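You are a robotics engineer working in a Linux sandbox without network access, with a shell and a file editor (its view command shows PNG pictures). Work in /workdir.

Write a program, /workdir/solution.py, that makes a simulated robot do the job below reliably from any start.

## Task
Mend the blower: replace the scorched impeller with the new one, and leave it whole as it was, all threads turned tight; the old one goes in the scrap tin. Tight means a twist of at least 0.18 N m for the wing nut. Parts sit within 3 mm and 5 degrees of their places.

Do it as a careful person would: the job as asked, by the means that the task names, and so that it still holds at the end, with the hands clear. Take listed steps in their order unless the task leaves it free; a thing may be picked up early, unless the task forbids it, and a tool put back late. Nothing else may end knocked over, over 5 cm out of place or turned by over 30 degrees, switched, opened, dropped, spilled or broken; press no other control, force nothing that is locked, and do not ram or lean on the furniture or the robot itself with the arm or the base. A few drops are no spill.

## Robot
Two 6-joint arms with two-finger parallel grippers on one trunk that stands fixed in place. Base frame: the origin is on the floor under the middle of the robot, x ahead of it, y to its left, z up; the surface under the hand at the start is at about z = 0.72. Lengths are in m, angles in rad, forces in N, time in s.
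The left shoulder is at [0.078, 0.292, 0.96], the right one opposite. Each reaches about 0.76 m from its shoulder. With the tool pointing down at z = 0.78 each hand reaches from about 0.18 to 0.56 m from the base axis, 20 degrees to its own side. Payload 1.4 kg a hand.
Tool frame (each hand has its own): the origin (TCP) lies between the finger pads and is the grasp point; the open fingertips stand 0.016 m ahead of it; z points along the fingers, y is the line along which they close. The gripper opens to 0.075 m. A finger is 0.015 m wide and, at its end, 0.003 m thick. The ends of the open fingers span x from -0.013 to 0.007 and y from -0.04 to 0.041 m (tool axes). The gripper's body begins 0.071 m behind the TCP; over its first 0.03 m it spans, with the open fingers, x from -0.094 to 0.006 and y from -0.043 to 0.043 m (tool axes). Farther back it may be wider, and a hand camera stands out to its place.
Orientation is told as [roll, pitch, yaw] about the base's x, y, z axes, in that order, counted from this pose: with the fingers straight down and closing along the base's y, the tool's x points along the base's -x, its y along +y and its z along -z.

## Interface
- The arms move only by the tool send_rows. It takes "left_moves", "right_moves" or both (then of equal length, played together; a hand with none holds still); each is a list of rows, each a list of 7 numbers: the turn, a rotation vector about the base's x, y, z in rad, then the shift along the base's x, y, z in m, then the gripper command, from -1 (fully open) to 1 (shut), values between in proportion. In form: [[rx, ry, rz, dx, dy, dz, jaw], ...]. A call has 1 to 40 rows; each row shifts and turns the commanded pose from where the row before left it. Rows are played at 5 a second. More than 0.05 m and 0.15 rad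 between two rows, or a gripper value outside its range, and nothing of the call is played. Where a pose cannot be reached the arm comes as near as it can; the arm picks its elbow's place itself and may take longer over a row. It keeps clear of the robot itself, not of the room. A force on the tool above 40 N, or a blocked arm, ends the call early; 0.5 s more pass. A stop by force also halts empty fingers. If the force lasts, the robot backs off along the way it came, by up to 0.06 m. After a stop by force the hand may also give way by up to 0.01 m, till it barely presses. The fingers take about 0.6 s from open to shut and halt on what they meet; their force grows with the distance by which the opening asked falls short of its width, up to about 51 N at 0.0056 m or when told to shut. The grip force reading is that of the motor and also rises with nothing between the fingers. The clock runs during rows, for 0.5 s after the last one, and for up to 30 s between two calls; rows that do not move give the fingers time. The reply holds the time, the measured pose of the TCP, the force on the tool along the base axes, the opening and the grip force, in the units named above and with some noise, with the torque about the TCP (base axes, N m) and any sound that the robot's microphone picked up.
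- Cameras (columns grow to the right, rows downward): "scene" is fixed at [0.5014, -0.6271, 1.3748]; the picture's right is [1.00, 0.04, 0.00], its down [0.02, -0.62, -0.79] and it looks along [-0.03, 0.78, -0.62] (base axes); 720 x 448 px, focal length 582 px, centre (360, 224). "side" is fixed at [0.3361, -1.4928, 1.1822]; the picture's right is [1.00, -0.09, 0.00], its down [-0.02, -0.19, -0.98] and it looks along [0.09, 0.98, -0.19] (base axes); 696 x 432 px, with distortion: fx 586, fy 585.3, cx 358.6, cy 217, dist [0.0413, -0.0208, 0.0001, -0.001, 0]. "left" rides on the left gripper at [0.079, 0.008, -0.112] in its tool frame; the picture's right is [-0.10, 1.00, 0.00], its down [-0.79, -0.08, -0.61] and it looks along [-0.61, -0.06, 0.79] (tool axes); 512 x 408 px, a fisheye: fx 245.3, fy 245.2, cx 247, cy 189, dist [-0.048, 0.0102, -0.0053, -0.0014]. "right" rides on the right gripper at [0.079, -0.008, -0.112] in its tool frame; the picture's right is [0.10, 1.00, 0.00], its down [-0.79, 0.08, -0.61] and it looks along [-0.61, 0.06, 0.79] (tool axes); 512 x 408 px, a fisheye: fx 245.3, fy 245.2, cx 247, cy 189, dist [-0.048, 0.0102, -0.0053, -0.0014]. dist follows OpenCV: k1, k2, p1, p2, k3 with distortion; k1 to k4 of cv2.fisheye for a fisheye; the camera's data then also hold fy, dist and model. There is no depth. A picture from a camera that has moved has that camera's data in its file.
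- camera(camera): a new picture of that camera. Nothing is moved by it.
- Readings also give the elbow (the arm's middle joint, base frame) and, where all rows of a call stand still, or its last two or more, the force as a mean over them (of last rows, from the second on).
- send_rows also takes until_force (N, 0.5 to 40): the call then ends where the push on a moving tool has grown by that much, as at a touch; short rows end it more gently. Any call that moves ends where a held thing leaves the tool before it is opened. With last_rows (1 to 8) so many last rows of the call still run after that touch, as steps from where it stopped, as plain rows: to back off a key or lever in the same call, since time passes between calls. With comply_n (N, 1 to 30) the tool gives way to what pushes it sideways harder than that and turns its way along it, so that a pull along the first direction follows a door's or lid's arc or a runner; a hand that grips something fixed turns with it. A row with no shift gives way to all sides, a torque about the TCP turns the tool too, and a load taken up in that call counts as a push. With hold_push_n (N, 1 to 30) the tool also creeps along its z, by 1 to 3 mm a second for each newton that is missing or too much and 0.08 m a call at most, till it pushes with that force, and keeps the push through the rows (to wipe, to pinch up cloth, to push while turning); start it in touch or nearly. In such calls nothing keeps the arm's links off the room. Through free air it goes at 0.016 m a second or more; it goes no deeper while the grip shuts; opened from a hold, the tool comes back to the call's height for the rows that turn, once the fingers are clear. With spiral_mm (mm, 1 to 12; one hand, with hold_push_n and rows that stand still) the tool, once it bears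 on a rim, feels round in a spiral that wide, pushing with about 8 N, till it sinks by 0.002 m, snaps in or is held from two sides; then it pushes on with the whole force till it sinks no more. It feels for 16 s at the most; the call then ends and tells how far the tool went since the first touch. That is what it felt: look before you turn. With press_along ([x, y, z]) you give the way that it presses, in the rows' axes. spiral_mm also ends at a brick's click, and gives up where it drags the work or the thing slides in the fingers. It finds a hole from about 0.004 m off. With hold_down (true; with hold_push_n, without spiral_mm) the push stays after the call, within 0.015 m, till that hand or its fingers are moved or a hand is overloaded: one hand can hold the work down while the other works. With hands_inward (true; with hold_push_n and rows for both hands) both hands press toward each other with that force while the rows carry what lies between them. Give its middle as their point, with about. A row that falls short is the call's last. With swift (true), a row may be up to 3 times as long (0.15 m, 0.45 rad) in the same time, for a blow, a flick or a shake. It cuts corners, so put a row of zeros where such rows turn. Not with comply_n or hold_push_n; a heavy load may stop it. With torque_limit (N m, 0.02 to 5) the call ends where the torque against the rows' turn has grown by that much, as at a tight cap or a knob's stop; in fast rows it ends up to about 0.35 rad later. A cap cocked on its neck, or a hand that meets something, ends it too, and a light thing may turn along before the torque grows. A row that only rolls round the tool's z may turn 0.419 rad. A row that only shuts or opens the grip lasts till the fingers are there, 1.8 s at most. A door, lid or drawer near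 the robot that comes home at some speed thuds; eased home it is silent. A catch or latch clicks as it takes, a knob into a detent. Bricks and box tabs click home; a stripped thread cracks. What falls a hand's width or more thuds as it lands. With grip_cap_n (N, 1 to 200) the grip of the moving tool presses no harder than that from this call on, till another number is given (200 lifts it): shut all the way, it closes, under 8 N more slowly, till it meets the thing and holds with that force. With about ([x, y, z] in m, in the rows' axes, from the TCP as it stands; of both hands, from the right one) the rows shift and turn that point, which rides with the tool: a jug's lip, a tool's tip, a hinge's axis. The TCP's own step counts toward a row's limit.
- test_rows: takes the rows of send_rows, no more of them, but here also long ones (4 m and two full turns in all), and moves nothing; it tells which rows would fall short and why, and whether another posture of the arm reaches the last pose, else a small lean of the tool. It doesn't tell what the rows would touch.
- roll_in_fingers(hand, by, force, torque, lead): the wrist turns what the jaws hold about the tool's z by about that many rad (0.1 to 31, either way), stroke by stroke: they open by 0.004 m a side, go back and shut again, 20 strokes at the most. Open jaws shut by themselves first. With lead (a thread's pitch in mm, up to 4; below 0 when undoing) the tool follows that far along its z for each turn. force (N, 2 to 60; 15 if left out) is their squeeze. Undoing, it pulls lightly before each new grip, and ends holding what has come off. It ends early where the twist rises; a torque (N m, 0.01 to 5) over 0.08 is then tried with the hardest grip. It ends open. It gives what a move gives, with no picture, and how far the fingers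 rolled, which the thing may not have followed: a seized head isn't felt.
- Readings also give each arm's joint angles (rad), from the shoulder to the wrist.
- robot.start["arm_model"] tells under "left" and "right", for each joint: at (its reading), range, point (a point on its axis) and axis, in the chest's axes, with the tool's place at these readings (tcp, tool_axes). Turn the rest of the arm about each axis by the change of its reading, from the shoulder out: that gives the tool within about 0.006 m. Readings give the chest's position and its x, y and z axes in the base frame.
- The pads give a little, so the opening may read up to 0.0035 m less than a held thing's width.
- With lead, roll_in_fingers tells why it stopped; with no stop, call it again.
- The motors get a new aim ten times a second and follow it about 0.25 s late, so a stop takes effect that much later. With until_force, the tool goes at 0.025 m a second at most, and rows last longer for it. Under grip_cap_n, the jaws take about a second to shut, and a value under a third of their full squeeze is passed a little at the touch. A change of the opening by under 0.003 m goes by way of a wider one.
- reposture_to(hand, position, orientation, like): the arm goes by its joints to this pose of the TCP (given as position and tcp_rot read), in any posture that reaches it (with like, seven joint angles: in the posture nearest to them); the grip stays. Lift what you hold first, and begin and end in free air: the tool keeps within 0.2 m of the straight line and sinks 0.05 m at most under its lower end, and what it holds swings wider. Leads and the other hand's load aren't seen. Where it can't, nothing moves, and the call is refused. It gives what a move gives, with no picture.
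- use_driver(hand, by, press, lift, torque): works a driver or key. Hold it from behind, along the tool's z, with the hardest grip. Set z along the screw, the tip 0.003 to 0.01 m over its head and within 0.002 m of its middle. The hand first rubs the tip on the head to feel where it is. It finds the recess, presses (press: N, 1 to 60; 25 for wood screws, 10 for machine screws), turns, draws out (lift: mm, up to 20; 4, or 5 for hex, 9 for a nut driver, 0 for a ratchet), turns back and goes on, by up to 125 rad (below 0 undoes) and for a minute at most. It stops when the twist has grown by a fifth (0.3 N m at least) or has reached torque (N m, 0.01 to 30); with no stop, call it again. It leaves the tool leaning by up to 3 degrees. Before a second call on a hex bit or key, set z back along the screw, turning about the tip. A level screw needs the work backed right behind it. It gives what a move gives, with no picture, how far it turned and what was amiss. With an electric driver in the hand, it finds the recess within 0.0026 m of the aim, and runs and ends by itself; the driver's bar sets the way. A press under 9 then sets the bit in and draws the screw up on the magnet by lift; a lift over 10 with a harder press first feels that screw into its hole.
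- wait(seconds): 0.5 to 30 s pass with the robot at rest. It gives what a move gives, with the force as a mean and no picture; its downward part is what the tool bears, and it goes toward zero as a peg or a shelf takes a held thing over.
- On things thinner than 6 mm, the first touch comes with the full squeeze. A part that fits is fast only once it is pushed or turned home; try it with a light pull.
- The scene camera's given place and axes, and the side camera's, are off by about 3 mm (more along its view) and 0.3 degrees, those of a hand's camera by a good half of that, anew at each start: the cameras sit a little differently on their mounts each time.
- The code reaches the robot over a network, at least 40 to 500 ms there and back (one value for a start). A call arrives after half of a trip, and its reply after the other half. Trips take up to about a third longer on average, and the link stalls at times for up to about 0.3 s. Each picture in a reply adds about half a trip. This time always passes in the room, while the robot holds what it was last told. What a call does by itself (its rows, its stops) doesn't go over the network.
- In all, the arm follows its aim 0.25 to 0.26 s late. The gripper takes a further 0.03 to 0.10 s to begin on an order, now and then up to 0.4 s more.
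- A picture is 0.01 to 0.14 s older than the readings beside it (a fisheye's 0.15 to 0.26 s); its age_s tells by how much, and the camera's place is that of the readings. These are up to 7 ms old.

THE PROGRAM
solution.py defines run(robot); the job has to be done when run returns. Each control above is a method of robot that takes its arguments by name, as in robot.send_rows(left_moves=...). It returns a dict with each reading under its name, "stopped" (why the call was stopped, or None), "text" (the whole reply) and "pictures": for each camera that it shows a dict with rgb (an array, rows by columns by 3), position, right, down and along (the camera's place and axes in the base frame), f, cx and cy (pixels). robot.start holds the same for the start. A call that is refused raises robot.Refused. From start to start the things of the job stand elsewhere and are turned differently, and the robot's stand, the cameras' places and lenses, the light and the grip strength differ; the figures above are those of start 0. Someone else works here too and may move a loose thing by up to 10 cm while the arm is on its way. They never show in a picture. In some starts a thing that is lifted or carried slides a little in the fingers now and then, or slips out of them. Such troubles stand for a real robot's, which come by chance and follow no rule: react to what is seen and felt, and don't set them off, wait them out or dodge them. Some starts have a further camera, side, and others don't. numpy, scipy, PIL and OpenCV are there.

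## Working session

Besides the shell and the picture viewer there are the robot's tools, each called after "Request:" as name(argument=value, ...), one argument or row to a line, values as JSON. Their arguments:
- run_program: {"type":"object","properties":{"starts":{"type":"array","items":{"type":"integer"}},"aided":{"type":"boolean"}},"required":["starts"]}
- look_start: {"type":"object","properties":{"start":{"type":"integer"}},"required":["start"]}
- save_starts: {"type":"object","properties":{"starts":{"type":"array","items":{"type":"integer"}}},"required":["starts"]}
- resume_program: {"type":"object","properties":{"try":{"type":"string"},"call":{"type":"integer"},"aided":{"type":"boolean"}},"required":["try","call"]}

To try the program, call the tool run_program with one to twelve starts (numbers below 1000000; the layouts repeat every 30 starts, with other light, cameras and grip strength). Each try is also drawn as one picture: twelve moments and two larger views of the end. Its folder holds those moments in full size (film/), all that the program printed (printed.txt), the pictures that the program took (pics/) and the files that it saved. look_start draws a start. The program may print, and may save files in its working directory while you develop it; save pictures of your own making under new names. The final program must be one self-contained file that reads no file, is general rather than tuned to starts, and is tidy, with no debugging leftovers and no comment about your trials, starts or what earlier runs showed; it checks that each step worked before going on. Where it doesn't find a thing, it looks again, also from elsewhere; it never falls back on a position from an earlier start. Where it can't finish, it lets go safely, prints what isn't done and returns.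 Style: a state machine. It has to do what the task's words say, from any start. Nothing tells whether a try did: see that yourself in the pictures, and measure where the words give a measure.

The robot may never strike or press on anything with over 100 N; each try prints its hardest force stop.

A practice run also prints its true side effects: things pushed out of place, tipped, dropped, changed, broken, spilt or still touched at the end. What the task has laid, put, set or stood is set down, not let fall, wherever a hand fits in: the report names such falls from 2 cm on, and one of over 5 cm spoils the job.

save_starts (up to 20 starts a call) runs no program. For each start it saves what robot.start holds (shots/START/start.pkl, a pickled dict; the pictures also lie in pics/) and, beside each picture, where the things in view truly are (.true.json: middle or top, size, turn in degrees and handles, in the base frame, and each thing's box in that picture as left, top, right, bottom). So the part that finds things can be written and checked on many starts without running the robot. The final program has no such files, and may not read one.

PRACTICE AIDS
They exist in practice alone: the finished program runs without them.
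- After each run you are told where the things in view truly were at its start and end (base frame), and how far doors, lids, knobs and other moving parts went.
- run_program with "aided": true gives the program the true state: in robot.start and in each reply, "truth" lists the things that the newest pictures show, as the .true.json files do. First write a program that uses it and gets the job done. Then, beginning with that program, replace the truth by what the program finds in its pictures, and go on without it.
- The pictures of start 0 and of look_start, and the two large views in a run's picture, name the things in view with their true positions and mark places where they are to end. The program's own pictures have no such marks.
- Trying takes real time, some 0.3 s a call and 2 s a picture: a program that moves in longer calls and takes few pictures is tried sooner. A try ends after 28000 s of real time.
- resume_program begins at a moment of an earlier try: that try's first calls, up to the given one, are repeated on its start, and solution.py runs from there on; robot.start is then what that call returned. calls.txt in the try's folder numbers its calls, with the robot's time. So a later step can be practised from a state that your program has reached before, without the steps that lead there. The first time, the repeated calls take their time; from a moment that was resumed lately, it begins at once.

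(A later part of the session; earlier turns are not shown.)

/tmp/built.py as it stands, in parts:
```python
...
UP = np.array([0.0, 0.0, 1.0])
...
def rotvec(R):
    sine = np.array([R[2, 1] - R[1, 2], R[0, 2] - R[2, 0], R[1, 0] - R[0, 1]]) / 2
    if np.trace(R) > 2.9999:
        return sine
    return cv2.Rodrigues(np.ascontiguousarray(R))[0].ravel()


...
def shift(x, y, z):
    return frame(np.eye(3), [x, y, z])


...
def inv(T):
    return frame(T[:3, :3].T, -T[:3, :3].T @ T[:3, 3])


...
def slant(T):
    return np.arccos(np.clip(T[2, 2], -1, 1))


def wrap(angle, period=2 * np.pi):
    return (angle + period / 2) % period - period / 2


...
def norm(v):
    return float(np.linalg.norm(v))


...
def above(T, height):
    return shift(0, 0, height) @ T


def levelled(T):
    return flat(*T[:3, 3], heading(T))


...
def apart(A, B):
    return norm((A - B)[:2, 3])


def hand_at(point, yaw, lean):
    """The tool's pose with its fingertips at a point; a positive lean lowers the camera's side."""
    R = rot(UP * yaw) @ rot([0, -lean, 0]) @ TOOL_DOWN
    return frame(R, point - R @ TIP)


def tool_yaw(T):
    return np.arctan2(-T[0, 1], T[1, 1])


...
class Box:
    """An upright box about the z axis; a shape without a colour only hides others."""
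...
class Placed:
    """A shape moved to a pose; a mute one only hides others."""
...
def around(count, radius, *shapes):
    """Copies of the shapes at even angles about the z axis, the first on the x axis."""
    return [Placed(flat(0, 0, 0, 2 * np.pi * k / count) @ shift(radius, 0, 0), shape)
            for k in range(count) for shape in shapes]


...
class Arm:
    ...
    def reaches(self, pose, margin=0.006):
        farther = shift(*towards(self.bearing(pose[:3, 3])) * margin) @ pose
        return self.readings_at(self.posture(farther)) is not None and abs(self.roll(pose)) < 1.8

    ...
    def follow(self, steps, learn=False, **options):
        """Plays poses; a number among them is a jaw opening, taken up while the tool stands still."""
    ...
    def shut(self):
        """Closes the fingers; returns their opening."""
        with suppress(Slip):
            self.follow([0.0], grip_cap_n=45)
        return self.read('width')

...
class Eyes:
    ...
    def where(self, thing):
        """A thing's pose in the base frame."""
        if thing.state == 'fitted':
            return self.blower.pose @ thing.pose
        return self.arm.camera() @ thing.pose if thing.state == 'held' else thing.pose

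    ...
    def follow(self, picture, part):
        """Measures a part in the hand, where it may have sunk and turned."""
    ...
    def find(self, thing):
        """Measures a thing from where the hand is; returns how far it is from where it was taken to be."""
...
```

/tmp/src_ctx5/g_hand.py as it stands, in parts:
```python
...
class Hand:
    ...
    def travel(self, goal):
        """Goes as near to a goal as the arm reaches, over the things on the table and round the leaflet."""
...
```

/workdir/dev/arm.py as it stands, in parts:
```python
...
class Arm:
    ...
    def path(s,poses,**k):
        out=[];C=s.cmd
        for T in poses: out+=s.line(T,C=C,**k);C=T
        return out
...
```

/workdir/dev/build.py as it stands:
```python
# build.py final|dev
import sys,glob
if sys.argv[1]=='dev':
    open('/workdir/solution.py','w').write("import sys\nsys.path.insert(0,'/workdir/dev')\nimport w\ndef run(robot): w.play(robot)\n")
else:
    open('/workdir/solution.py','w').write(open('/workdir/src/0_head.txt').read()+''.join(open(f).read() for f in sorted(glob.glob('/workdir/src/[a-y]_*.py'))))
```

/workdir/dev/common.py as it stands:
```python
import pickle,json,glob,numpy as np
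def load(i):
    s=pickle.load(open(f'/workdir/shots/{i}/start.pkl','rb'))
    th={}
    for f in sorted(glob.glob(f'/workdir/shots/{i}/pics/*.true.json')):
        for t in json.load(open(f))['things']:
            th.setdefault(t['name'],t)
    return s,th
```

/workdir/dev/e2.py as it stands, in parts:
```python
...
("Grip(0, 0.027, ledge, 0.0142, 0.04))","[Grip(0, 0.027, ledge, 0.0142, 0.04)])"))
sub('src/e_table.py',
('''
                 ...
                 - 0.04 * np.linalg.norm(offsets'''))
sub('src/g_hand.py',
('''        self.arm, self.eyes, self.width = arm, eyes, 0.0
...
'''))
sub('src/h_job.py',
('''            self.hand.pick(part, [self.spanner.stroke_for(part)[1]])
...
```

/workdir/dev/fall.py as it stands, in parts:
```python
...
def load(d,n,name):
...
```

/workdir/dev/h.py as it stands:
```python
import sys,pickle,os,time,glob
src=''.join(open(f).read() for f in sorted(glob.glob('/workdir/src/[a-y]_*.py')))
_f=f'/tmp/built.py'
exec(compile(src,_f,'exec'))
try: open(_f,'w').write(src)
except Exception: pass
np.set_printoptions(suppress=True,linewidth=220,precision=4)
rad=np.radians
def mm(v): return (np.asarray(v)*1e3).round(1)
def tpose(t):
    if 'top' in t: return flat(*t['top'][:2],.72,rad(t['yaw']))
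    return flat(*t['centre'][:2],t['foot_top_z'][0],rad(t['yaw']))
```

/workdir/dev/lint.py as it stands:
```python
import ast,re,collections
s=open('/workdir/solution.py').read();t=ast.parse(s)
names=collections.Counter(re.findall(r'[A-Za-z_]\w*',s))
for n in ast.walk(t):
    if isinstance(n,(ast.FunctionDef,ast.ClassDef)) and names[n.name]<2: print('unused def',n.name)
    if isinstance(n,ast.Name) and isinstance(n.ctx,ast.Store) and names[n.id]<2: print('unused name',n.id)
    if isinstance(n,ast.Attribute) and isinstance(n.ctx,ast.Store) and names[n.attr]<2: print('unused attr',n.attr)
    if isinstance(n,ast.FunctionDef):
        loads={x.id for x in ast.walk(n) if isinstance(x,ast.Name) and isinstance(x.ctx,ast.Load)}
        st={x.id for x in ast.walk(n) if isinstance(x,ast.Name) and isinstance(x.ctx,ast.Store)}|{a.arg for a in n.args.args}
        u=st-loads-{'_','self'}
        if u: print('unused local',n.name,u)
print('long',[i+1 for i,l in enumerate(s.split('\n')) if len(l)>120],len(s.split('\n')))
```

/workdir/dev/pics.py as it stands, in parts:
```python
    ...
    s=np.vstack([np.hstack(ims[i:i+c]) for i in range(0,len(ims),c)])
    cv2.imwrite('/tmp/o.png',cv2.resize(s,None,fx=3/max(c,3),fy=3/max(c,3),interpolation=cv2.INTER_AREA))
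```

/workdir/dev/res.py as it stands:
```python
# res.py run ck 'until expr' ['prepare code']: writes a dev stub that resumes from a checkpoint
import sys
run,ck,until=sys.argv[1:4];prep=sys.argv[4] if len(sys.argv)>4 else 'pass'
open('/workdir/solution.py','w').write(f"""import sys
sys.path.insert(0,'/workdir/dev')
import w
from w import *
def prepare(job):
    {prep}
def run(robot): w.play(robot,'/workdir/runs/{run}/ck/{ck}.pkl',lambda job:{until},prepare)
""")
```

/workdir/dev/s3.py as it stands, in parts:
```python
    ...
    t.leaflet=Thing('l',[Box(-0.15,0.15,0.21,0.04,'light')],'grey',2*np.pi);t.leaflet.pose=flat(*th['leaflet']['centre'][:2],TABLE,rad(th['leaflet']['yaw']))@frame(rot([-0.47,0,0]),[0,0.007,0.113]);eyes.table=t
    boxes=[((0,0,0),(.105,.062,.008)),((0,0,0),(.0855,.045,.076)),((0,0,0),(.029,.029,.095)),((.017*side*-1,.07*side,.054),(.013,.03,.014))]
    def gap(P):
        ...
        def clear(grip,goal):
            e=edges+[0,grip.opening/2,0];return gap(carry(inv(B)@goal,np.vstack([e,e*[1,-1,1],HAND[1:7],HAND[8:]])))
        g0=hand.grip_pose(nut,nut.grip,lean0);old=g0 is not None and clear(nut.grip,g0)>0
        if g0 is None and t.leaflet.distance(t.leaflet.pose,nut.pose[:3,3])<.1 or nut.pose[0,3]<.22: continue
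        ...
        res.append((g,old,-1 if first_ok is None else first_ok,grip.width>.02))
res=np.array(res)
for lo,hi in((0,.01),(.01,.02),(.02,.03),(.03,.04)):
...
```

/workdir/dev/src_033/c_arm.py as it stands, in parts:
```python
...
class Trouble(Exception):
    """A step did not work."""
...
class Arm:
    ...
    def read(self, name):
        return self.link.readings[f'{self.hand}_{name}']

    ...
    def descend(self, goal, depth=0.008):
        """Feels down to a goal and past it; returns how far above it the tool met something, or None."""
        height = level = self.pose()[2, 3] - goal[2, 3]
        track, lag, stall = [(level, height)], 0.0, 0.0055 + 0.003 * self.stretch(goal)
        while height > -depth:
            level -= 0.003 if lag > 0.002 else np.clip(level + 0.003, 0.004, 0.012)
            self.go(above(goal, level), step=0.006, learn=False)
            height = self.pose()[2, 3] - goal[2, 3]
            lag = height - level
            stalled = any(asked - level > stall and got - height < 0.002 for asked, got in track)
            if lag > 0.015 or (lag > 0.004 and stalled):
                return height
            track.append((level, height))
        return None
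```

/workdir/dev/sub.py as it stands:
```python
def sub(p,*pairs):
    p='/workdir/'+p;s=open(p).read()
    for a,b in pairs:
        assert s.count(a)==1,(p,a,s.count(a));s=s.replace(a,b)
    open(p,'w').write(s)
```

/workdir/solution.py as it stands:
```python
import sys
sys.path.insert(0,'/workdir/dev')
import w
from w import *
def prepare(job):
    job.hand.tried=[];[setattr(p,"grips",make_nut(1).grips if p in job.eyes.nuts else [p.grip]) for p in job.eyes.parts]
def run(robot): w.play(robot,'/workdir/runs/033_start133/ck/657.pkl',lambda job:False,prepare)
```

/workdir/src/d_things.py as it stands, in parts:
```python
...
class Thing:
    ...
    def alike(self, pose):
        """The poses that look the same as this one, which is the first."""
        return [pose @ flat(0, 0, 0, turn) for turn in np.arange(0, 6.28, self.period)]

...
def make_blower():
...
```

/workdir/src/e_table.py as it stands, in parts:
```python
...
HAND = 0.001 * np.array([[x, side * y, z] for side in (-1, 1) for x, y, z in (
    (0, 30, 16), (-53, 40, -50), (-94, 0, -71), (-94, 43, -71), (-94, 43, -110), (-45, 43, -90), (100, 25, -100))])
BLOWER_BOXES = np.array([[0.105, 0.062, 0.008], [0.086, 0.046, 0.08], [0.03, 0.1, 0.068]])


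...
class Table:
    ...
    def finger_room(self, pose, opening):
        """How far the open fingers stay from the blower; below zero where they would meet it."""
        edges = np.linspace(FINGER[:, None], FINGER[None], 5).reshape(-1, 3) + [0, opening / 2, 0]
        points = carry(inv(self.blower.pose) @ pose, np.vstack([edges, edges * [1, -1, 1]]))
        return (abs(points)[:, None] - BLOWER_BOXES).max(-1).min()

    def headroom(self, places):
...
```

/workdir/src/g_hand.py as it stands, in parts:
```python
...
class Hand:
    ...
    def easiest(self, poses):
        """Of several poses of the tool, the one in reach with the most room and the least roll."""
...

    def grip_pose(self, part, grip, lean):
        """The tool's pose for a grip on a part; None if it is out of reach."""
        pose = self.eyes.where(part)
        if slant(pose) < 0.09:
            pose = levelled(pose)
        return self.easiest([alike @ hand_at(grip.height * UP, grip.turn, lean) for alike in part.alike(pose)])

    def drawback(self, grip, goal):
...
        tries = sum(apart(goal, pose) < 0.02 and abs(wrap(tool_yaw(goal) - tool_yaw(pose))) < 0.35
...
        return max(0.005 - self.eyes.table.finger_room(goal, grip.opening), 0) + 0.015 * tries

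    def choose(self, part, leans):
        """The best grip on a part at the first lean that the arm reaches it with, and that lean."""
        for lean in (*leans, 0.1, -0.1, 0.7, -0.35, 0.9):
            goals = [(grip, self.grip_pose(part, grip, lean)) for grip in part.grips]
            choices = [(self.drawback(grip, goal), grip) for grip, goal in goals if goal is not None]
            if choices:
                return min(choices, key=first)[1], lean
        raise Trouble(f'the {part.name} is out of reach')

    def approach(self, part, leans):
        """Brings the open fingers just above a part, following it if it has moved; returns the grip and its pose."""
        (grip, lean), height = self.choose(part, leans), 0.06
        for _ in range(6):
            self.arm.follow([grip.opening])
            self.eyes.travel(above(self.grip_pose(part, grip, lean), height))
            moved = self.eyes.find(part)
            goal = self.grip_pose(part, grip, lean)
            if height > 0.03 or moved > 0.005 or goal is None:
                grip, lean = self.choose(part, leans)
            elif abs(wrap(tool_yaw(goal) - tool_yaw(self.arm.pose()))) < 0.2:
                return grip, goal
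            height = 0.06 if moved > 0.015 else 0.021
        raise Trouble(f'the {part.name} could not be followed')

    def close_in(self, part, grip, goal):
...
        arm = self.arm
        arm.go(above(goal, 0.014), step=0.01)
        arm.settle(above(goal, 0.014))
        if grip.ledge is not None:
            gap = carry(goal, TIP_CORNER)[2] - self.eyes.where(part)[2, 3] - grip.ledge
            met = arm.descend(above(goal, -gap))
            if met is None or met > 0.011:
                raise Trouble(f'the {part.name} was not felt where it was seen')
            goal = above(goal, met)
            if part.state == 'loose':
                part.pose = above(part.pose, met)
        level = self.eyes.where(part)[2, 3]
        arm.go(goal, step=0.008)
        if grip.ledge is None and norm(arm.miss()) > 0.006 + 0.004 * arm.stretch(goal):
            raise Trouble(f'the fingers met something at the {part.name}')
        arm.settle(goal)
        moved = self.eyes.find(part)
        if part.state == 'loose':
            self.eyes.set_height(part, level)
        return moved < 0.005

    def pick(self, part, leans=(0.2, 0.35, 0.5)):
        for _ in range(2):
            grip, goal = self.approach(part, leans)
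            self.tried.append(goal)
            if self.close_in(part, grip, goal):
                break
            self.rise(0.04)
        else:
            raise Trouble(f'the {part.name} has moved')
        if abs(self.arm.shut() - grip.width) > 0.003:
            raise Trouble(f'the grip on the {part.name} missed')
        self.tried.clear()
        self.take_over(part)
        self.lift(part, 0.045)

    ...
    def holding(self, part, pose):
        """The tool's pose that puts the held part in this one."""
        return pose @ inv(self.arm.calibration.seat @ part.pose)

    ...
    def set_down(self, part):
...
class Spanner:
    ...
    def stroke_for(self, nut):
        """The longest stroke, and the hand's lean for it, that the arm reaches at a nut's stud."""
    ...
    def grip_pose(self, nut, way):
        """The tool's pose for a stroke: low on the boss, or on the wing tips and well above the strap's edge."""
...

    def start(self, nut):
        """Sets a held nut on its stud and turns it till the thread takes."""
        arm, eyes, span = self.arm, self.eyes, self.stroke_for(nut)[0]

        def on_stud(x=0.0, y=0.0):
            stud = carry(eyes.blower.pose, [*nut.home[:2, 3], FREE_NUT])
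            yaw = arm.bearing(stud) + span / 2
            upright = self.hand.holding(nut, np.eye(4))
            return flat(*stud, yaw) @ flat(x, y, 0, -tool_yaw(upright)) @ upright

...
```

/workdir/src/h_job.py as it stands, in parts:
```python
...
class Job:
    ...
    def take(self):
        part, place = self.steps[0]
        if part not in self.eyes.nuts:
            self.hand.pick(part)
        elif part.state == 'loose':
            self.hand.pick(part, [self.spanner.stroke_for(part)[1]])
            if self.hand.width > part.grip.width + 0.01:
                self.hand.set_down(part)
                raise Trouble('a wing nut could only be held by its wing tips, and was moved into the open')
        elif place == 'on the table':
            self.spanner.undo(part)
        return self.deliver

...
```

```bash
cd /workdir/dev; cat > e3.py <<'EOF'
from sub import sub
s=open('/workdir/src/g_hand.py').read()
old=s[s.index("    def drawback("):s.index("    def approach(")]
sub('src/g_hand.py',(old,'''    def drawback(self, grip, goal):
        """How much speaks against a grip: the blower close by, and tries like it that have failed."""
        tries = sum(apart(goal, pose) < 0.02 and norm(rotvec((inv(goal) @ pose)[:3, :3])) < 0.35 for pose in self.tried)
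        return max(0.005 - self.eyes.table.finger_room(goal, grip.opening), 0) + 0.015 * tries

    def choose(self, part, leans):
        """The first grip and lean in reach; a wing nut may be hemmed in, and gets the one with the least drawback."""
        choices = []
        for lean, grip in product((*leans, 0.1, -0.1, 0.5, 0.7, -0.35, 0.9), part.grips):
            goal = self.grip_pose(part, grip, lean)
            if goal is not None:
                choices.append((self.drawback(grip, goal) if part in self.eyes.nuts else 0, grip, lean))
                if choices[-1][0] == 0:
                    break
        if not choices:
            raise Trouble(f'the {part.name} is out of reach')
        return min(choices, key=first)[1:]

'''),
('''    def start(self, nut):
''','''    def pick(self, nut):
        """Picks a nut up for its stud; one that needs a makeshift grip is only moved into the open."""
        lean = self.stroke_for(nut)[1]
        self.hand.pick(nut, [lean])
        pose = self.hand.holding(nut, np.eye(4))
        if self.hand.width > nut.grip.width + 0.01 or abs(np.arcsin(pose[2, 0]) + lean) > 0.25:
            self.hand.set_down(nut)
            raise Trouble('a wing nut was hard to get at, and has been moved into the open')

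    def start(self, nut):
'''))
sub('src/h_job.py',('''            self.hand.pick(part, [self.spanner.stroke_for(part)[1]])
            if self.hand.width > part.grip.width + 0.01:
                self.hand.set_down(part)
                raise Trouble('a wing nut could only be held by its wing tips, and was moved into the open')
''','''            self.spanner.pick(part)
'''))
sub('src/e_table.py',("np.vstack([edges, edges * [1, -1, 1]])","np.vstack([edges, edges * [1, -1, 1], HAND[HAND[:, 2] < -0.06]])"),
("How far the open fingers stay from the blower; below zero where they would meet it.","How far the open hand stays from the blower; below zero where it would meet it."))
sub('src/c_arm.py',('''            if lag > 0.015 or (lag > 0.004 and stalled):
''','''            if lag > 0.015 or (lag > 0.004 and stalled) or apart(self.pose(), goal) > stall + 0.002:
'''))
EOF
python e3.py; python -c "
from h import *
print(hand_at(np.zeros(3),0.4,0.3)[2,0])"; python s3.py; python mock.py > /tmp/mock_after.txt 2>&1; diff <(cut -d' ' -f1,3- /tmp/mock_before.txt) <(cut -d' ' -f1,3- /tmp/mock_after.txt) | cut -c1-170 | head
```

```text
-0.29552020666133955
unreachable 18 [223.8  49.2] 372.6
0 0.01 47 old ok 0.19 first 0.62 any 0.68 tips 0.38
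0.01 0.02 52 old ok 0.42 first 0.88 any 1.0 tips 0.35
0.02 0.03 68 old ok 0.63 first 0.97 any 0.99 tips 0.12
0.03 0.04 83 old ok 0.69 first 0.98 any 0.99 tips 0.17
```

Request:
resume_program(
  try="033_start133",
  call=657,
  aided=true,
)

```text
start 133: the program ran to its end; ended at 1603 s after 268 calls; force stops 0; side effects: none; picture: runs/035_start133/film.png
truly, at the start (base frame, m): blower body middle [0.411, 0.036, 0.762], turned -31.0 degrees; blue fan cover middle [0.401, 0.019, 0.799], turned -31.0 degrees; finger guard middle [0.401, 0.019, 0.804], turned -31.0 degrees; impeller middle [0.326, 0.35, 0.745], turned 131.0 degrees; wing nut middle [0.34, 0.057, 0.805], turned -31.0 degrees; wing nut middle [0.463, -0.018, 0.805], turned -31.0 degrees; scorched impeller middle [0.401, 0.019, 0.787], turned -31.0 degrees; scrap tin top [0.684, -0.048, 0.724], turned -63.0 degrees; spares board middle [0.266, 0.296, 0.724], turned -21.0 degrees; leaflet middle [0.681, 0.232, 0.853], turned -46.0 degrees
truly, at the end (base frame, m): blower body middle [0.412, 0.036, 0.762], turned -31.0 degrees; blue fan cover middle [0.402, 0.02, 0.799], turned -31.0 degrees; finger guard middle [0.405, 0.024, 0.812], turned -40.0 degrees; wing nut middle [0.447, 0.124, 0.729], turned -11.0 degrees; wing nut middle [0.4, 0.214, 0.729], turned -20.0 degrees; scorched impeller middle [0.678, -0.041, 0.743], turned -119.0 degrees; scrap tin top [0.686, -0.049, 0.724], turned -63.0 degrees; spares board middle [0.266, 0.296, 0.724], turned -21.0 degrees
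```

```bash
cd /workdir; grep -v -E ' see |LOOK_AGAIN| turn | NUT | grip .*tipB \[ *-?7' runs/035_start133/out.txt | cut -c1-150 | head -40
```

```text
[657 1023] TAKE wing nut on the blower 2
[660 1030]    find wing nut loose 1.9 true [  31.5 -163.1    0. ] yaw -161 tilt 0 err [ 5.3 -1.2 -2. ] 2deg slant 0.0
[663 1033]    find wing nut loose 53.4 true [  15.5 -113.2    0. ] yaw -160 tilt 0 err [ 3.1 -0.9 -2. ] -4deg slant 0.0
[666 1040]    find wing nut loose 1.5 true [  15.5 -113.2    0. ] yaw -160 tilt 0 err [ 2.2  0.4 -2. ] 1deg slant 0.0
[669 1049]    find wing nut loose 0.5 true [  15.5 -113.2    0. ] yaw -160 tilt 0 err [ 1.8  0.3 -2. ] -24deg slant 0.0
[672 1058]    find wing nut loose 4.4 true [  15.5 -113.2    0. ] yaw -160 tilt 0 err [ 1.2 -4.  -2. ] -32deg slant 0.0
[678 1067]    met 32.2 miss [18.8 -1.2 12.6] F [2.2, 2.0, 4.3]
Trouble: the wing nut was not felt where it was seen.
[678 1067] RECOVER wing nut on the blower 2
[692 1093] TAKE wing nut on the blower 2
[695 1103]    find wing nut loose 1.6 true [  15.5 -113.2    0. ] yaw -160 tilt 0 err [ 1.8 -0.3 -1.2] -21deg slant 0.0
[698 1111]    find wing nut loose 2.3 true [  15.5 -113.2    0. ] yaw -160 tilt 0 err [ 2.3  1.9 -1.2] 1deg slant 0.0
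[701 1120]    find wing nut loose 1.2 true [  15.5 -113.2    0. ] yaw -160 tilt 0 err [ 2.3  0.7 -1.2] 1deg slant 0.0
[707 1129]    met 44.5 miss [8.8 2.  9.7] F [-0.3, 1.3, 4.4]
Trouble: the wing nut was not felt where it was seen.
[707 1129] RECOVER wing nut on the blower 2
[721 1155] TAKE wing nut on the blower 2
[724 1164]    find wing nut loose 2.7 true [  15.5 -113.2    0. ] yaw -160 tilt 0 err [ 1.6  2.2 -1.2] 1deg slant 0.0
[727 1167]    find wing nut loose 1.0 true [  15.5 -113.2    0. ] yaw -160 tilt 0 err [ 2.2  1.5 -1.2] 16deg slant 0.0
[730 1171]    find wing nut loose 0.7 true [  15.5 -113.2    0. ] yaw -160 tilt 0 err [ 2.3  2.2 -1.2] -25deg slant 0.0
[733 1180]    find wing nut loose 12.7 true [  15.5 -113.2    0. ] yaw -160 tilt 0 err [  0.7 -10.4  -1.2] -81deg slant 0.0
[736 1184]    find wing nut loose 10.7 true [  15.5 -113.2    0. ] yaw -160 tilt 0 err [ 3.   0.  -1.2] 1deg slant 0.0
[739 1193]    find wing nut loose 0.5 true [  15.5 -113.2    0. ] yaw -160 tilt 0 err [ 2.5 -0.1 -1.2] -21deg slant 0.0
Trouble: the wing nut could not be followed.
[739 1193] RECOVER wing nut on the blower 2
[741 1198] CALIBRATE wing nut on the blower 2
[771 1258]    met 10.7 miss [-2.2  0.  14.8] F [-1.6, 0.2, 10.7]
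Trouble: the cover was not felt where it was seen.
[771 1258] RECOVER wing nut on the blower 2
[773 1261] CALIBRATE wing nut on the blower 2
[803 1320]    met 6.9 miss [-1.   0.8 15.3] F [-0.6, 0.0, 12.2]
[804 1320]    feel corr [-0.9  0.1 -6. ] seat [-2.3  1.3  2.  -1.2  4.6 -4.6]
[805 1322] SURVEY wing nut on the blower 2
[821 1351]    spot fan cover [360. 460.] -62
[821 1351]    spot finger guard [340. 650.] -39
[821 1351] TAKE wing nut on the blower 2
[824 1356]    find wing nut loose 4.6 true [  15.5 -113.2    0. ] yaw -160 tilt 0 err [ 4.6  0.9 -0.9] 1deg slant 0.0
[827 1365]    find wing nut loose 1.8 true [  15.5 -113.2    0. ] yaw -160 tilt 0 err [ 3.5 -0.5 -0.9] 1deg slant 0.0
[833 1375]    met -5.2 miss [0.4 0.2 8.8] F [0.2, 1.0, 7.0]
[839 1381]    find wing nut loose 12.1 true [  15.5 -113.2    0. ] yaw -160 tilt 0 err [-1.1 10.7 -6.1] -19deg slant 0.0
```

```bash
cd /workdir/dev; cat > s4.py <<'EOF'
from h import *
ims=[]
for n in sys.argv[2:]:
    f=f'/workdir/runs/{sys.argv[1]}/looks/{n}.pkl'
    if not os.path.exists(f): continue
    d=pickle.load(open(f,'rb'));im=cv2.imdecode(d['png'],1)[...,::-1].copy()
    T=inv(d['B'])@d['tool'];cv2.putText(im,f"{n} yawB {np.degrees(tool_yaw(T)):.0f} lean {-np.arcsin(T[2,0]):.2f} w {d['width']}",(4,22),0,.7,(0,255,255),2);ims.append(im)
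    print(n,[(t['centre'],t['yaw'],t.get('tilt')) for t in d['truth'] if t['name']=='finger guard'])
while len(ims)%3: ims.append(ims[0]*0)
cv2.imwrite('/tmp/o.png',np.vstack([np.hstack(ims[i:i+3]) for i in range(0,len(ims),3)]))
EOF
python s4.py 035_start133 666 669 672 695 701 724
```

```text
666 [([0.402, 0.02, 0.804], -31.0, 0)]
669 [([0.402, 0.02, 0.804], -31.0, 0)]
672 [([0.402, 0.02, 0.804], -31.0, 0)]
695 [([0.402, 0.02, 0.804], -31.0, 0)]
701 [([0.401, 0.019, 0.804], -31.0, 0)]
724 [([0.401, 0.019, 0.804], -31.0, 0)]
```

View /tmp/o.png

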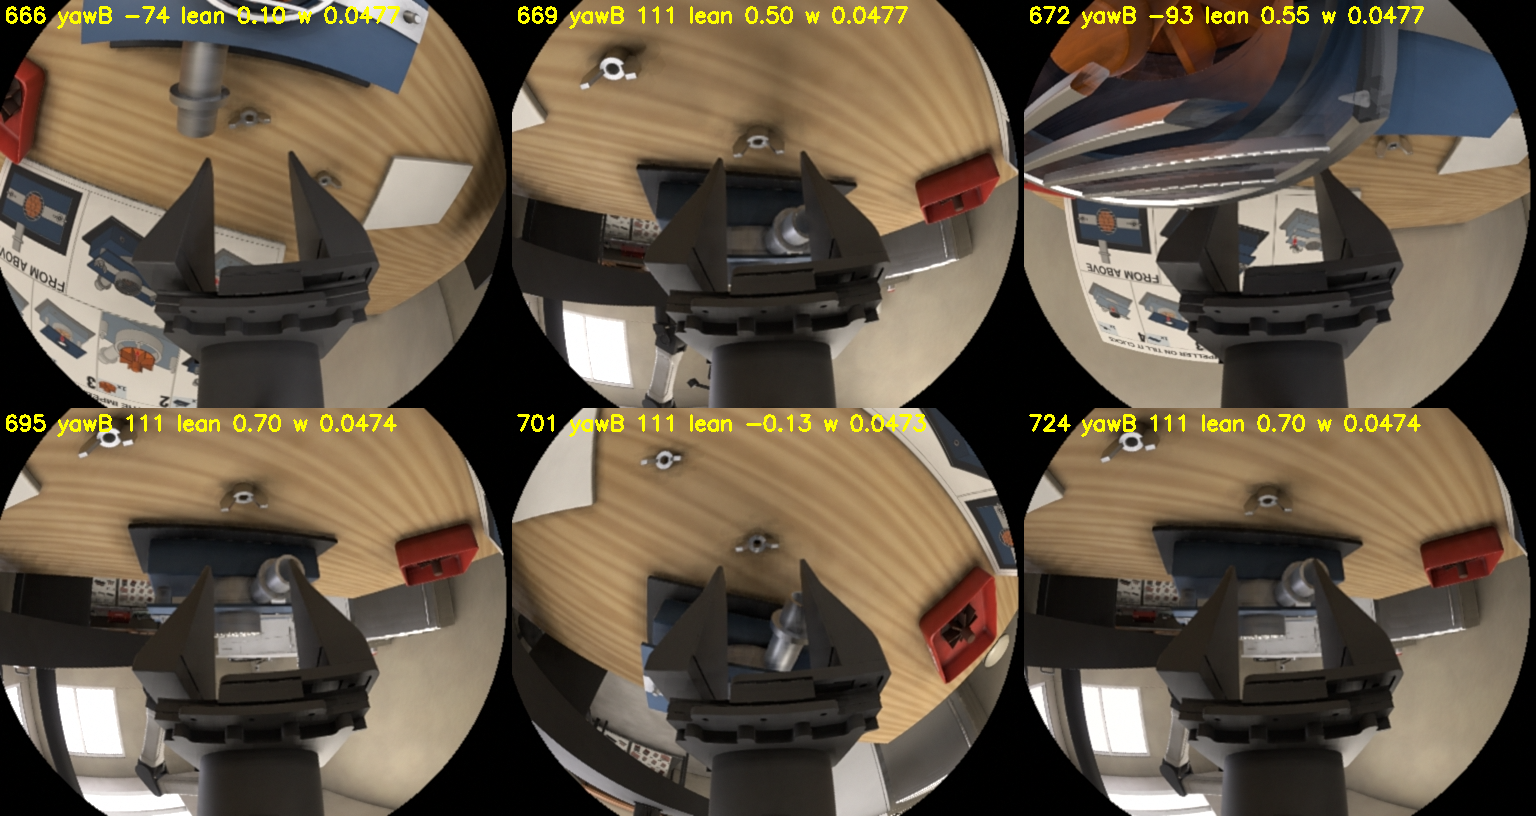

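```bash
cd /workdir/dev; cp src_033/d_things.py ../src/d_things.py; cat > e4.py <<'EOF'
from sub import sub
s=open('/workdir/src/g_hand.py').read()
old=s[s.index("    def grip_pose(self, part, grip, lean):"):s.index("    def close_in(")]
sub('src/g_hand.py',(old,'''    def stance(self, part):
        """A part's pose, taken as level unless it is clearly tilted."""
        pose = self.eyes.where(part)
        return levelled(pose) if slant(pose) < 0.09 else pose

    def drawback(self, part, goal):
        """How much speaks against a grip on a wing nut: the blower close by, and tries like it that have failed."""
        if part not in self.eyes.nuts:
            return 0
        tries = sum(apart(goal, pose) < 0.02 and norm(rotvec((inv(goal) @ pose)[:3, :3])) < 0.3 for pose in self.tried)
        return max(0.004 - self.eyes.table.finger_room(goal, part.grip.opening), 0) + 0.008 * tries

    def grip_for(self, part, leans):
        """The tool's pose for a grip, in the part's axes: the first in reach that has the least drawback."""
        pose, choices = self.stance(part), []
        askews = (0, -0.25, 0.25, -0.45, 0.45) if part in self.eyes.nuts else (0,)
        for lean, askew in product((*leans, 0.1, 0.5, -0.1, 0.7, -0.35, 0.9), askews):
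            grip = hand_at(part.grip.height * UP, part.grip.turn + askew, lean)
            goal = self.easiest([alike @ grip for alike in part.alike(pose)])
            if goal is not None:
                choices.append((self.drawback(part, goal), inv(pose) @ goal))
                if choices[-1][0] == 0:
                    break
        if not choices:
            raise Trouble(f'the {part.name} is out of reach')
        return min(choices, key=first)[1]

    def approach(self, part, leans):
        """Brings the open fingers just above a part, following it if it has moved; returns the grip's pose."""
        self.arm.follow([part.grip.opening])
        grip, height = self.grip_for(part, leans), 0.06
        for _ in range(6):
            self.eyes.travel(above(self.stance(part) @ grip, height))
            moved = self.eyes.find(part)
            goal = self.stance(part) @ grip
            turn = wrap(tool_yaw(goal) - tool_yaw(self.arm.pose()))
            if height < 0.03 and moved < 0.005 and abs(turn) < 0.2 and self.arm.reaches(goal, 0.003):
                return goal
            grip, height = self.grip_for(part, leans), 0.06 if moved > 0.015 else 0.021
        raise Trouble(f'the {part.name} could not be followed')

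'''),
('''    def close_in(self, part, grip, goal):
''','''    def close_in(self, part, goal):
'''),
('''is then seen between them."""
        arm = self.arm
''','''is then seen between them."""
        arm, grip = self.arm, part.grip
'''),
('''            grip, goal = self.approach(part, leans)
            self.tried.append(goal)
            if self.close_in(part, grip, goal):
''','''            self.tried.append(self.approach(part, leans))
            if self.close_in(part, self.tried[-1]):
'''),
("abs(self.arm.shut() - grip.width)","abs(self.arm.shut() - part.grip.width)"),
('''        pose = self.hand.holding(nut, np.eye(4))
        if self.hand.width > nut.grip.width + 0.01 or abs(np.arcsin(pose[2, 0]) + lean) > 0.25:
''','''        if abs(np.arcsin(self.hand.holding(nut, np.eye(4))[2, 0]) + lean) > 0.25:
'''),
("one that needs a makeshift grip is","one that needs an odd lean is"))
sub('src/e_table.py',
('''BLOWER_BOXES = np.array([[0.105, 0.062, 0.008], [0.086, 0.046, 0.08], [0.03, 0.1, 0.068]])
''','''BLOWER_BOXES = [Box(0, 0.008, 0.105, 0.062), Box(0, 0.084, 0.086, 0.046), Box(0, 0.096, 0.03, 0.03),
                *around(2, 0, Placed(shift(0.017, 0.07, 0), Box(0.04, 0.07, 0.015, 0.031)))]
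'''),
('''        return (abs(points)[:, None] - BLOWER_BOXES).max(-1).min()
''','''        return min(np.maximum(box.corners.min(0) - points, points - box.corners.max(0)).max(1).min()
                   for box in BLOWER_BOXES)
'''))
EOF
python e4.py; python - <<'EOF'
s=open('s3.py').read()
a=s.index("        g0=hand.grip_pose(");b=s.index("res=np.array(res)")
s=s[:a]+"""        g0=hand.easiest([x@hand_at(nut.grip.height*UP,0,lean0) for x in nut.alike(nut.pose)]);old=g0 is not None and clear(nut.grip,g0)>0
        if g0 is None: continue
        for k in range(6):
            goal=nut.pose@hand.grip_for(nut,[lean0]);hand.tried.append(goal)
            if clear(nut.grip,goal)>0: first_ok=k;break
        res.append((g,old,-1 if first_ok is None else first_ok,abs(np.arcsin(goal[2,0])+lean0)>.25))
"""+s[b:].replace("'tips'","'odd lean'")
s=s.replace(".017*side*-1",".017*side")
open('s3.py','w').write(s)
EOF
python -c "
from h import *
b=make_blower()
for s in b.shapes[5:7]+BLOWER_BOXES[3:]: print(mm(s.corners.min(0)),mm(s.corners.max(0)))"; python s3.py
```

```text
[ 4. 40. 40.] [ 30. 100.  68.]
[ -30. -100.   40.] [ -4. -40.  68.]
[ 2. 39. 40.] [ 32. 101.  70.]
[ -32. -101.   40.] [ -2. -39.  70.]
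0 0.01 37 old ok 0.14 first 0.51 any 0.62 odd lean 0.48
0.01 0.02 47 old ok 0.49 first 0.96 any 1.0 odd lean 0.32
0.02 0.03 47 old ok 0.83 first 0.98 any 1.0 odd lean 0.04
0.03 0.04 57 old ok 0.98 first 1.0 any 1.0 odd lean 0.05
```

```bash
cd /workdir/dev; python mock.py > /tmp/mock_after.txt 2>&1; diff <(cut -d' ' -f1,3- /tmp/mock_before.txt) <(cut -d' ' -f1,3- /tmp/mock_after.txt) | cut -c1-170 | head -8; python res.py 033_start133 657 'len(job.steps)<2' 'job.hand.tried=[]'
```

```text
(no output)
```

Request:
resume_program(
  try="033_start133",
  call=657,
  aided=true,
)

```text
start 133: the program ran to its end; ended at 1337 s after 153 calls; force stops 0; side effects: none; picture: runs/036_start133/film.png
truly, at the start (base frame, m): blower body middle [0.411, 0.036, 0.762], turned -31.0 degrees; blue fan cover middle [0.401, 0.019, 0.799], turned -31.0 degrees; finger guard middle [0.401, 0.019, 0.804], turned -31.0 degrees; impeller middle [0.326, 0.35, 0.745], turned 131.0 degrees; wing nut middle [0.34, 0.057, 0.805], turned -31.0 degrees; wing nut middle [0.463, -0.018, 0.805], turned -31.0 degrees; scorched impeller middle [0.401, 0.019, 0.787], turned -31.0 degrees; scrap tin top [0.684, -0.048, 0.724], turned -63.0 degrees; spares board middle [0.266, 0.296, 0.724], turned -21.0 degrees; leaflet middle [0.681, 0.232, 0.853], turned -46.0 degrees
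truly, at the end (base frame, m): blower body middle [0.411, 0.035, 0.762], turned -31.0 degrees; blue fan cover middle [0.402, 0.019, 0.799], turned -32.0 degrees; finger guard middle [0.402, 0.019, 0.804], turned -32.0 degrees; impeller middle [0.401, 0.019, 0.787], turned 104.0 degrees; wing nut middle [0.34, 0.057, 0.805], turned 19.0 degrees; wing nut middle [0.4, 0.214, 0.729], turned -20.0 degrees; scorched impeller middle [0.678, -0.041, 0.743], turned -119.0 degrees; scrap tin top [0.686, -0.049, 0.724], turned -63.0 degrees; spares board middle [0.266, 0.296, 0.724], turned -21.0 degrees; leaflet middle [0.681, 0.232, 0.853], turned -46.0 degrees; scrap tin middle [0.686, -0.049, 0.737], turned -63.0 degrees
```

```bash
cd /workdir; grep -v -E ' see |LOOK_AGAIN| turn | NUT | grip .*tipB \[ *-?7' runs/036_start133/out.txt | cut -c1-150 | head -40
```

```text
[657 1023] TAKE wing nut on the blower 2
[660 1030]    find wing nut loose 1.9 true [  31.5 -163.1    0. ] yaw -161 tilt 0 err [ 5.3 -1.2 -2. ] -1deg slant 0.0
[662 1032]    find wing nut loose 53.3 true [  15.5 -113.2    0. ] yaw -160 tilt 0 err [ 2.7 -1.1 -2. ] -4deg slant 0.0
[664 1036]    find wing nut loose 2.6 true [  15.5 -113.2    0. ] yaw -160 tilt 0 err [ 3.6  1.3 -2. ] 1deg slant 0.0
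[666 1038]    find wing nut loose 0.7 true [  15.5 -113.2    0. ] yaw -160 tilt 0 err [ 4.3  1.2 -2. ] -2deg slant 0.0
[677 1054]    met -0.1 miss [ 0.1 -0.1 11.9] F [-4.9, 1.1, 9.9]
[679 1055]    find wing nut loose 1.9 true [  15.5 -113.2    0. ] yaw -160 tilt 0 err [ 3.4 -0.5 -2. ] -6deg slant 0.0
[680 1057]    grip 0.0126 40.6 miss [ 0.7 -0.9  1.3] tipB [  18.7 -111.6    1.5]
[682 1060]    held wing nut grip pt [ 2.3  0.  17.1] ytilt -0.0 true [  15.  -112.3   45. ] yaw -153 tilt 2 err [ 2.4  0.3 -1.7] -13deg slant 0.3
[682 1060] DELIVER wing nut on the blower 2
[684 1065]    held wing nut grip pt [ 2.3  0.  17.1] ytilt -0.0 true [ 72.2   0.2 117. ] yaw -74 tilt 0 err [ 0.3 -0.4 -0.1] -13deg slant 0.4
[686 1067]    held wing nut grip pt [ 2.3 -0.1 17.1] ytilt -0.0 true [71.7  1.1 95. ] yaw -74 tilt 1 err [-0.6  0.1 -1.3] -13deg slant 0.2
[690 1074]    met -1.6 miss [ 0.  -0.3  8.4] F [-1.4, 0.7, 6.8]
[694 1084]    free False
[803 1327]    > ['stopped in row 5 (left hand): the torque grew by the amount asked; the commanded pose is now the measured one'] M [-0.11, -0.14, -0.
The wing nut is tight, at a twist of 0.59 N m.
[810 1337] CHECK wing nut on the blower 2
[810 1337] STEP_DONE wing nut on the blower 2
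Done: the wing nut is on the blower.
[810 1337] TAKE wing nut on the blower 1
[810 1337] END cpu 8
```

```bash
cd /workdir; python dev/build.py final; cd dev; python lint.py; cp ../solution.py final_037.py; diff src_033/g_hand.py ../src/g_hand.py | grep '^>' | cut -c3- | head -100; wc -l ../solution.py
```

```text
unused local outline {'eye'}
unused local hides {'grow', 'eye'}
unused attr __doc__
long [] 2008
        self.tried = []
    def stance(self, part):
        """A part's pose, taken as level unless it is clearly tilted."""
        return levelled(pose) if slant(pose) < 0.09 else pose

    def drawback(self, part, goal):
        """How much speaks against a grip on a wing nut: the blower close by, and tries like it that have failed."""
        if part not in self.eyes.nuts:
            return 0
        tries = sum(apart(goal, pose) < 0.02 and norm(rotvec((inv(goal) @ pose)[:3, :3])) < 0.3 for pose in self.tried)
        return max(0.004 - self.eyes.table.finger_room(goal, part.grip.opening), 0) + 0.008 * tries

    def grip_for(self, part, leans):
        """The tool's pose for a grip, in the part's axes: the first in reach that has the least drawback."""
        pose, choices = self.stance(part), []
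        askews = (0, -0.25, 0.25, -0.45, 0.45) if part in self.eyes.nuts else (0,)
        for lean, askew in product((*leans, 0.1, 0.5, -0.1, 0.7, -0.35, 0.9), askews):
                choices.append((self.drawback(part, goal), inv(pose) @ goal))
                if choices[-1][0] == 0:
                    break
        if not choices:
            raise Trouble(f'the {part.name} is out of reach')
        return min(choices, key=first)[1]
        grip, height = self.grip_for(part, leans), 0.06
            self.eyes.travel(above(self.stance(part) @ grip, height))
            goal = self.stance(part) @ grip
            turn = wrap(tool_yaw(goal) - tool_yaw(self.arm.pose()))
            if height < 0.03 and moved < 0.005 and abs(turn) < 0.2 and self.arm.reaches(goal, 0.003):
            grip, height = self.grip_for(part, leans), 0.06 if moved > 0.015 else 0.021
    def close_in(self, part, goal):
        """Lowers the open fingers round a part; returns whether it is then seen between them."""
            if met is None or met > 0.011:
        if grip.ledge is None and norm(arm.miss()) > 0.006 + 0.004 * arm.stretch(goal):
        moved = self.eyes.find(part)
        return moved < 0.005

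    def pick(self, part, leans=(0.2, 0.35, 0.5)):
        for _ in range(2):
            self.tried.append(self.approach(part, leans))
            if self.close_in(part, self.tried[-1]):
                break
            self.rise(0.04)
        else:
            raise Trouble(f'the {part.name} has moved')
        if abs(self.arm.shut() - part.grip.width) > 0.003:
        self.tried.clear()

    def pick(self, nut):
        """Picks a nut up for its stud; one that needs an odd lean is only moved into the open."""
        lean = self.stroke_for(nut)[1]
        self.hand.pick(nut, [lean])
        if abs(np.arcsin(self.hand.holding(nut, np.eye(4))[2, 0]) + lean) > 0.25:
            self.hand.set_down(nut)
            raise Trouble('a wing nut was hard to get at, and has been moved into the open')
2007 ../solution.py
```

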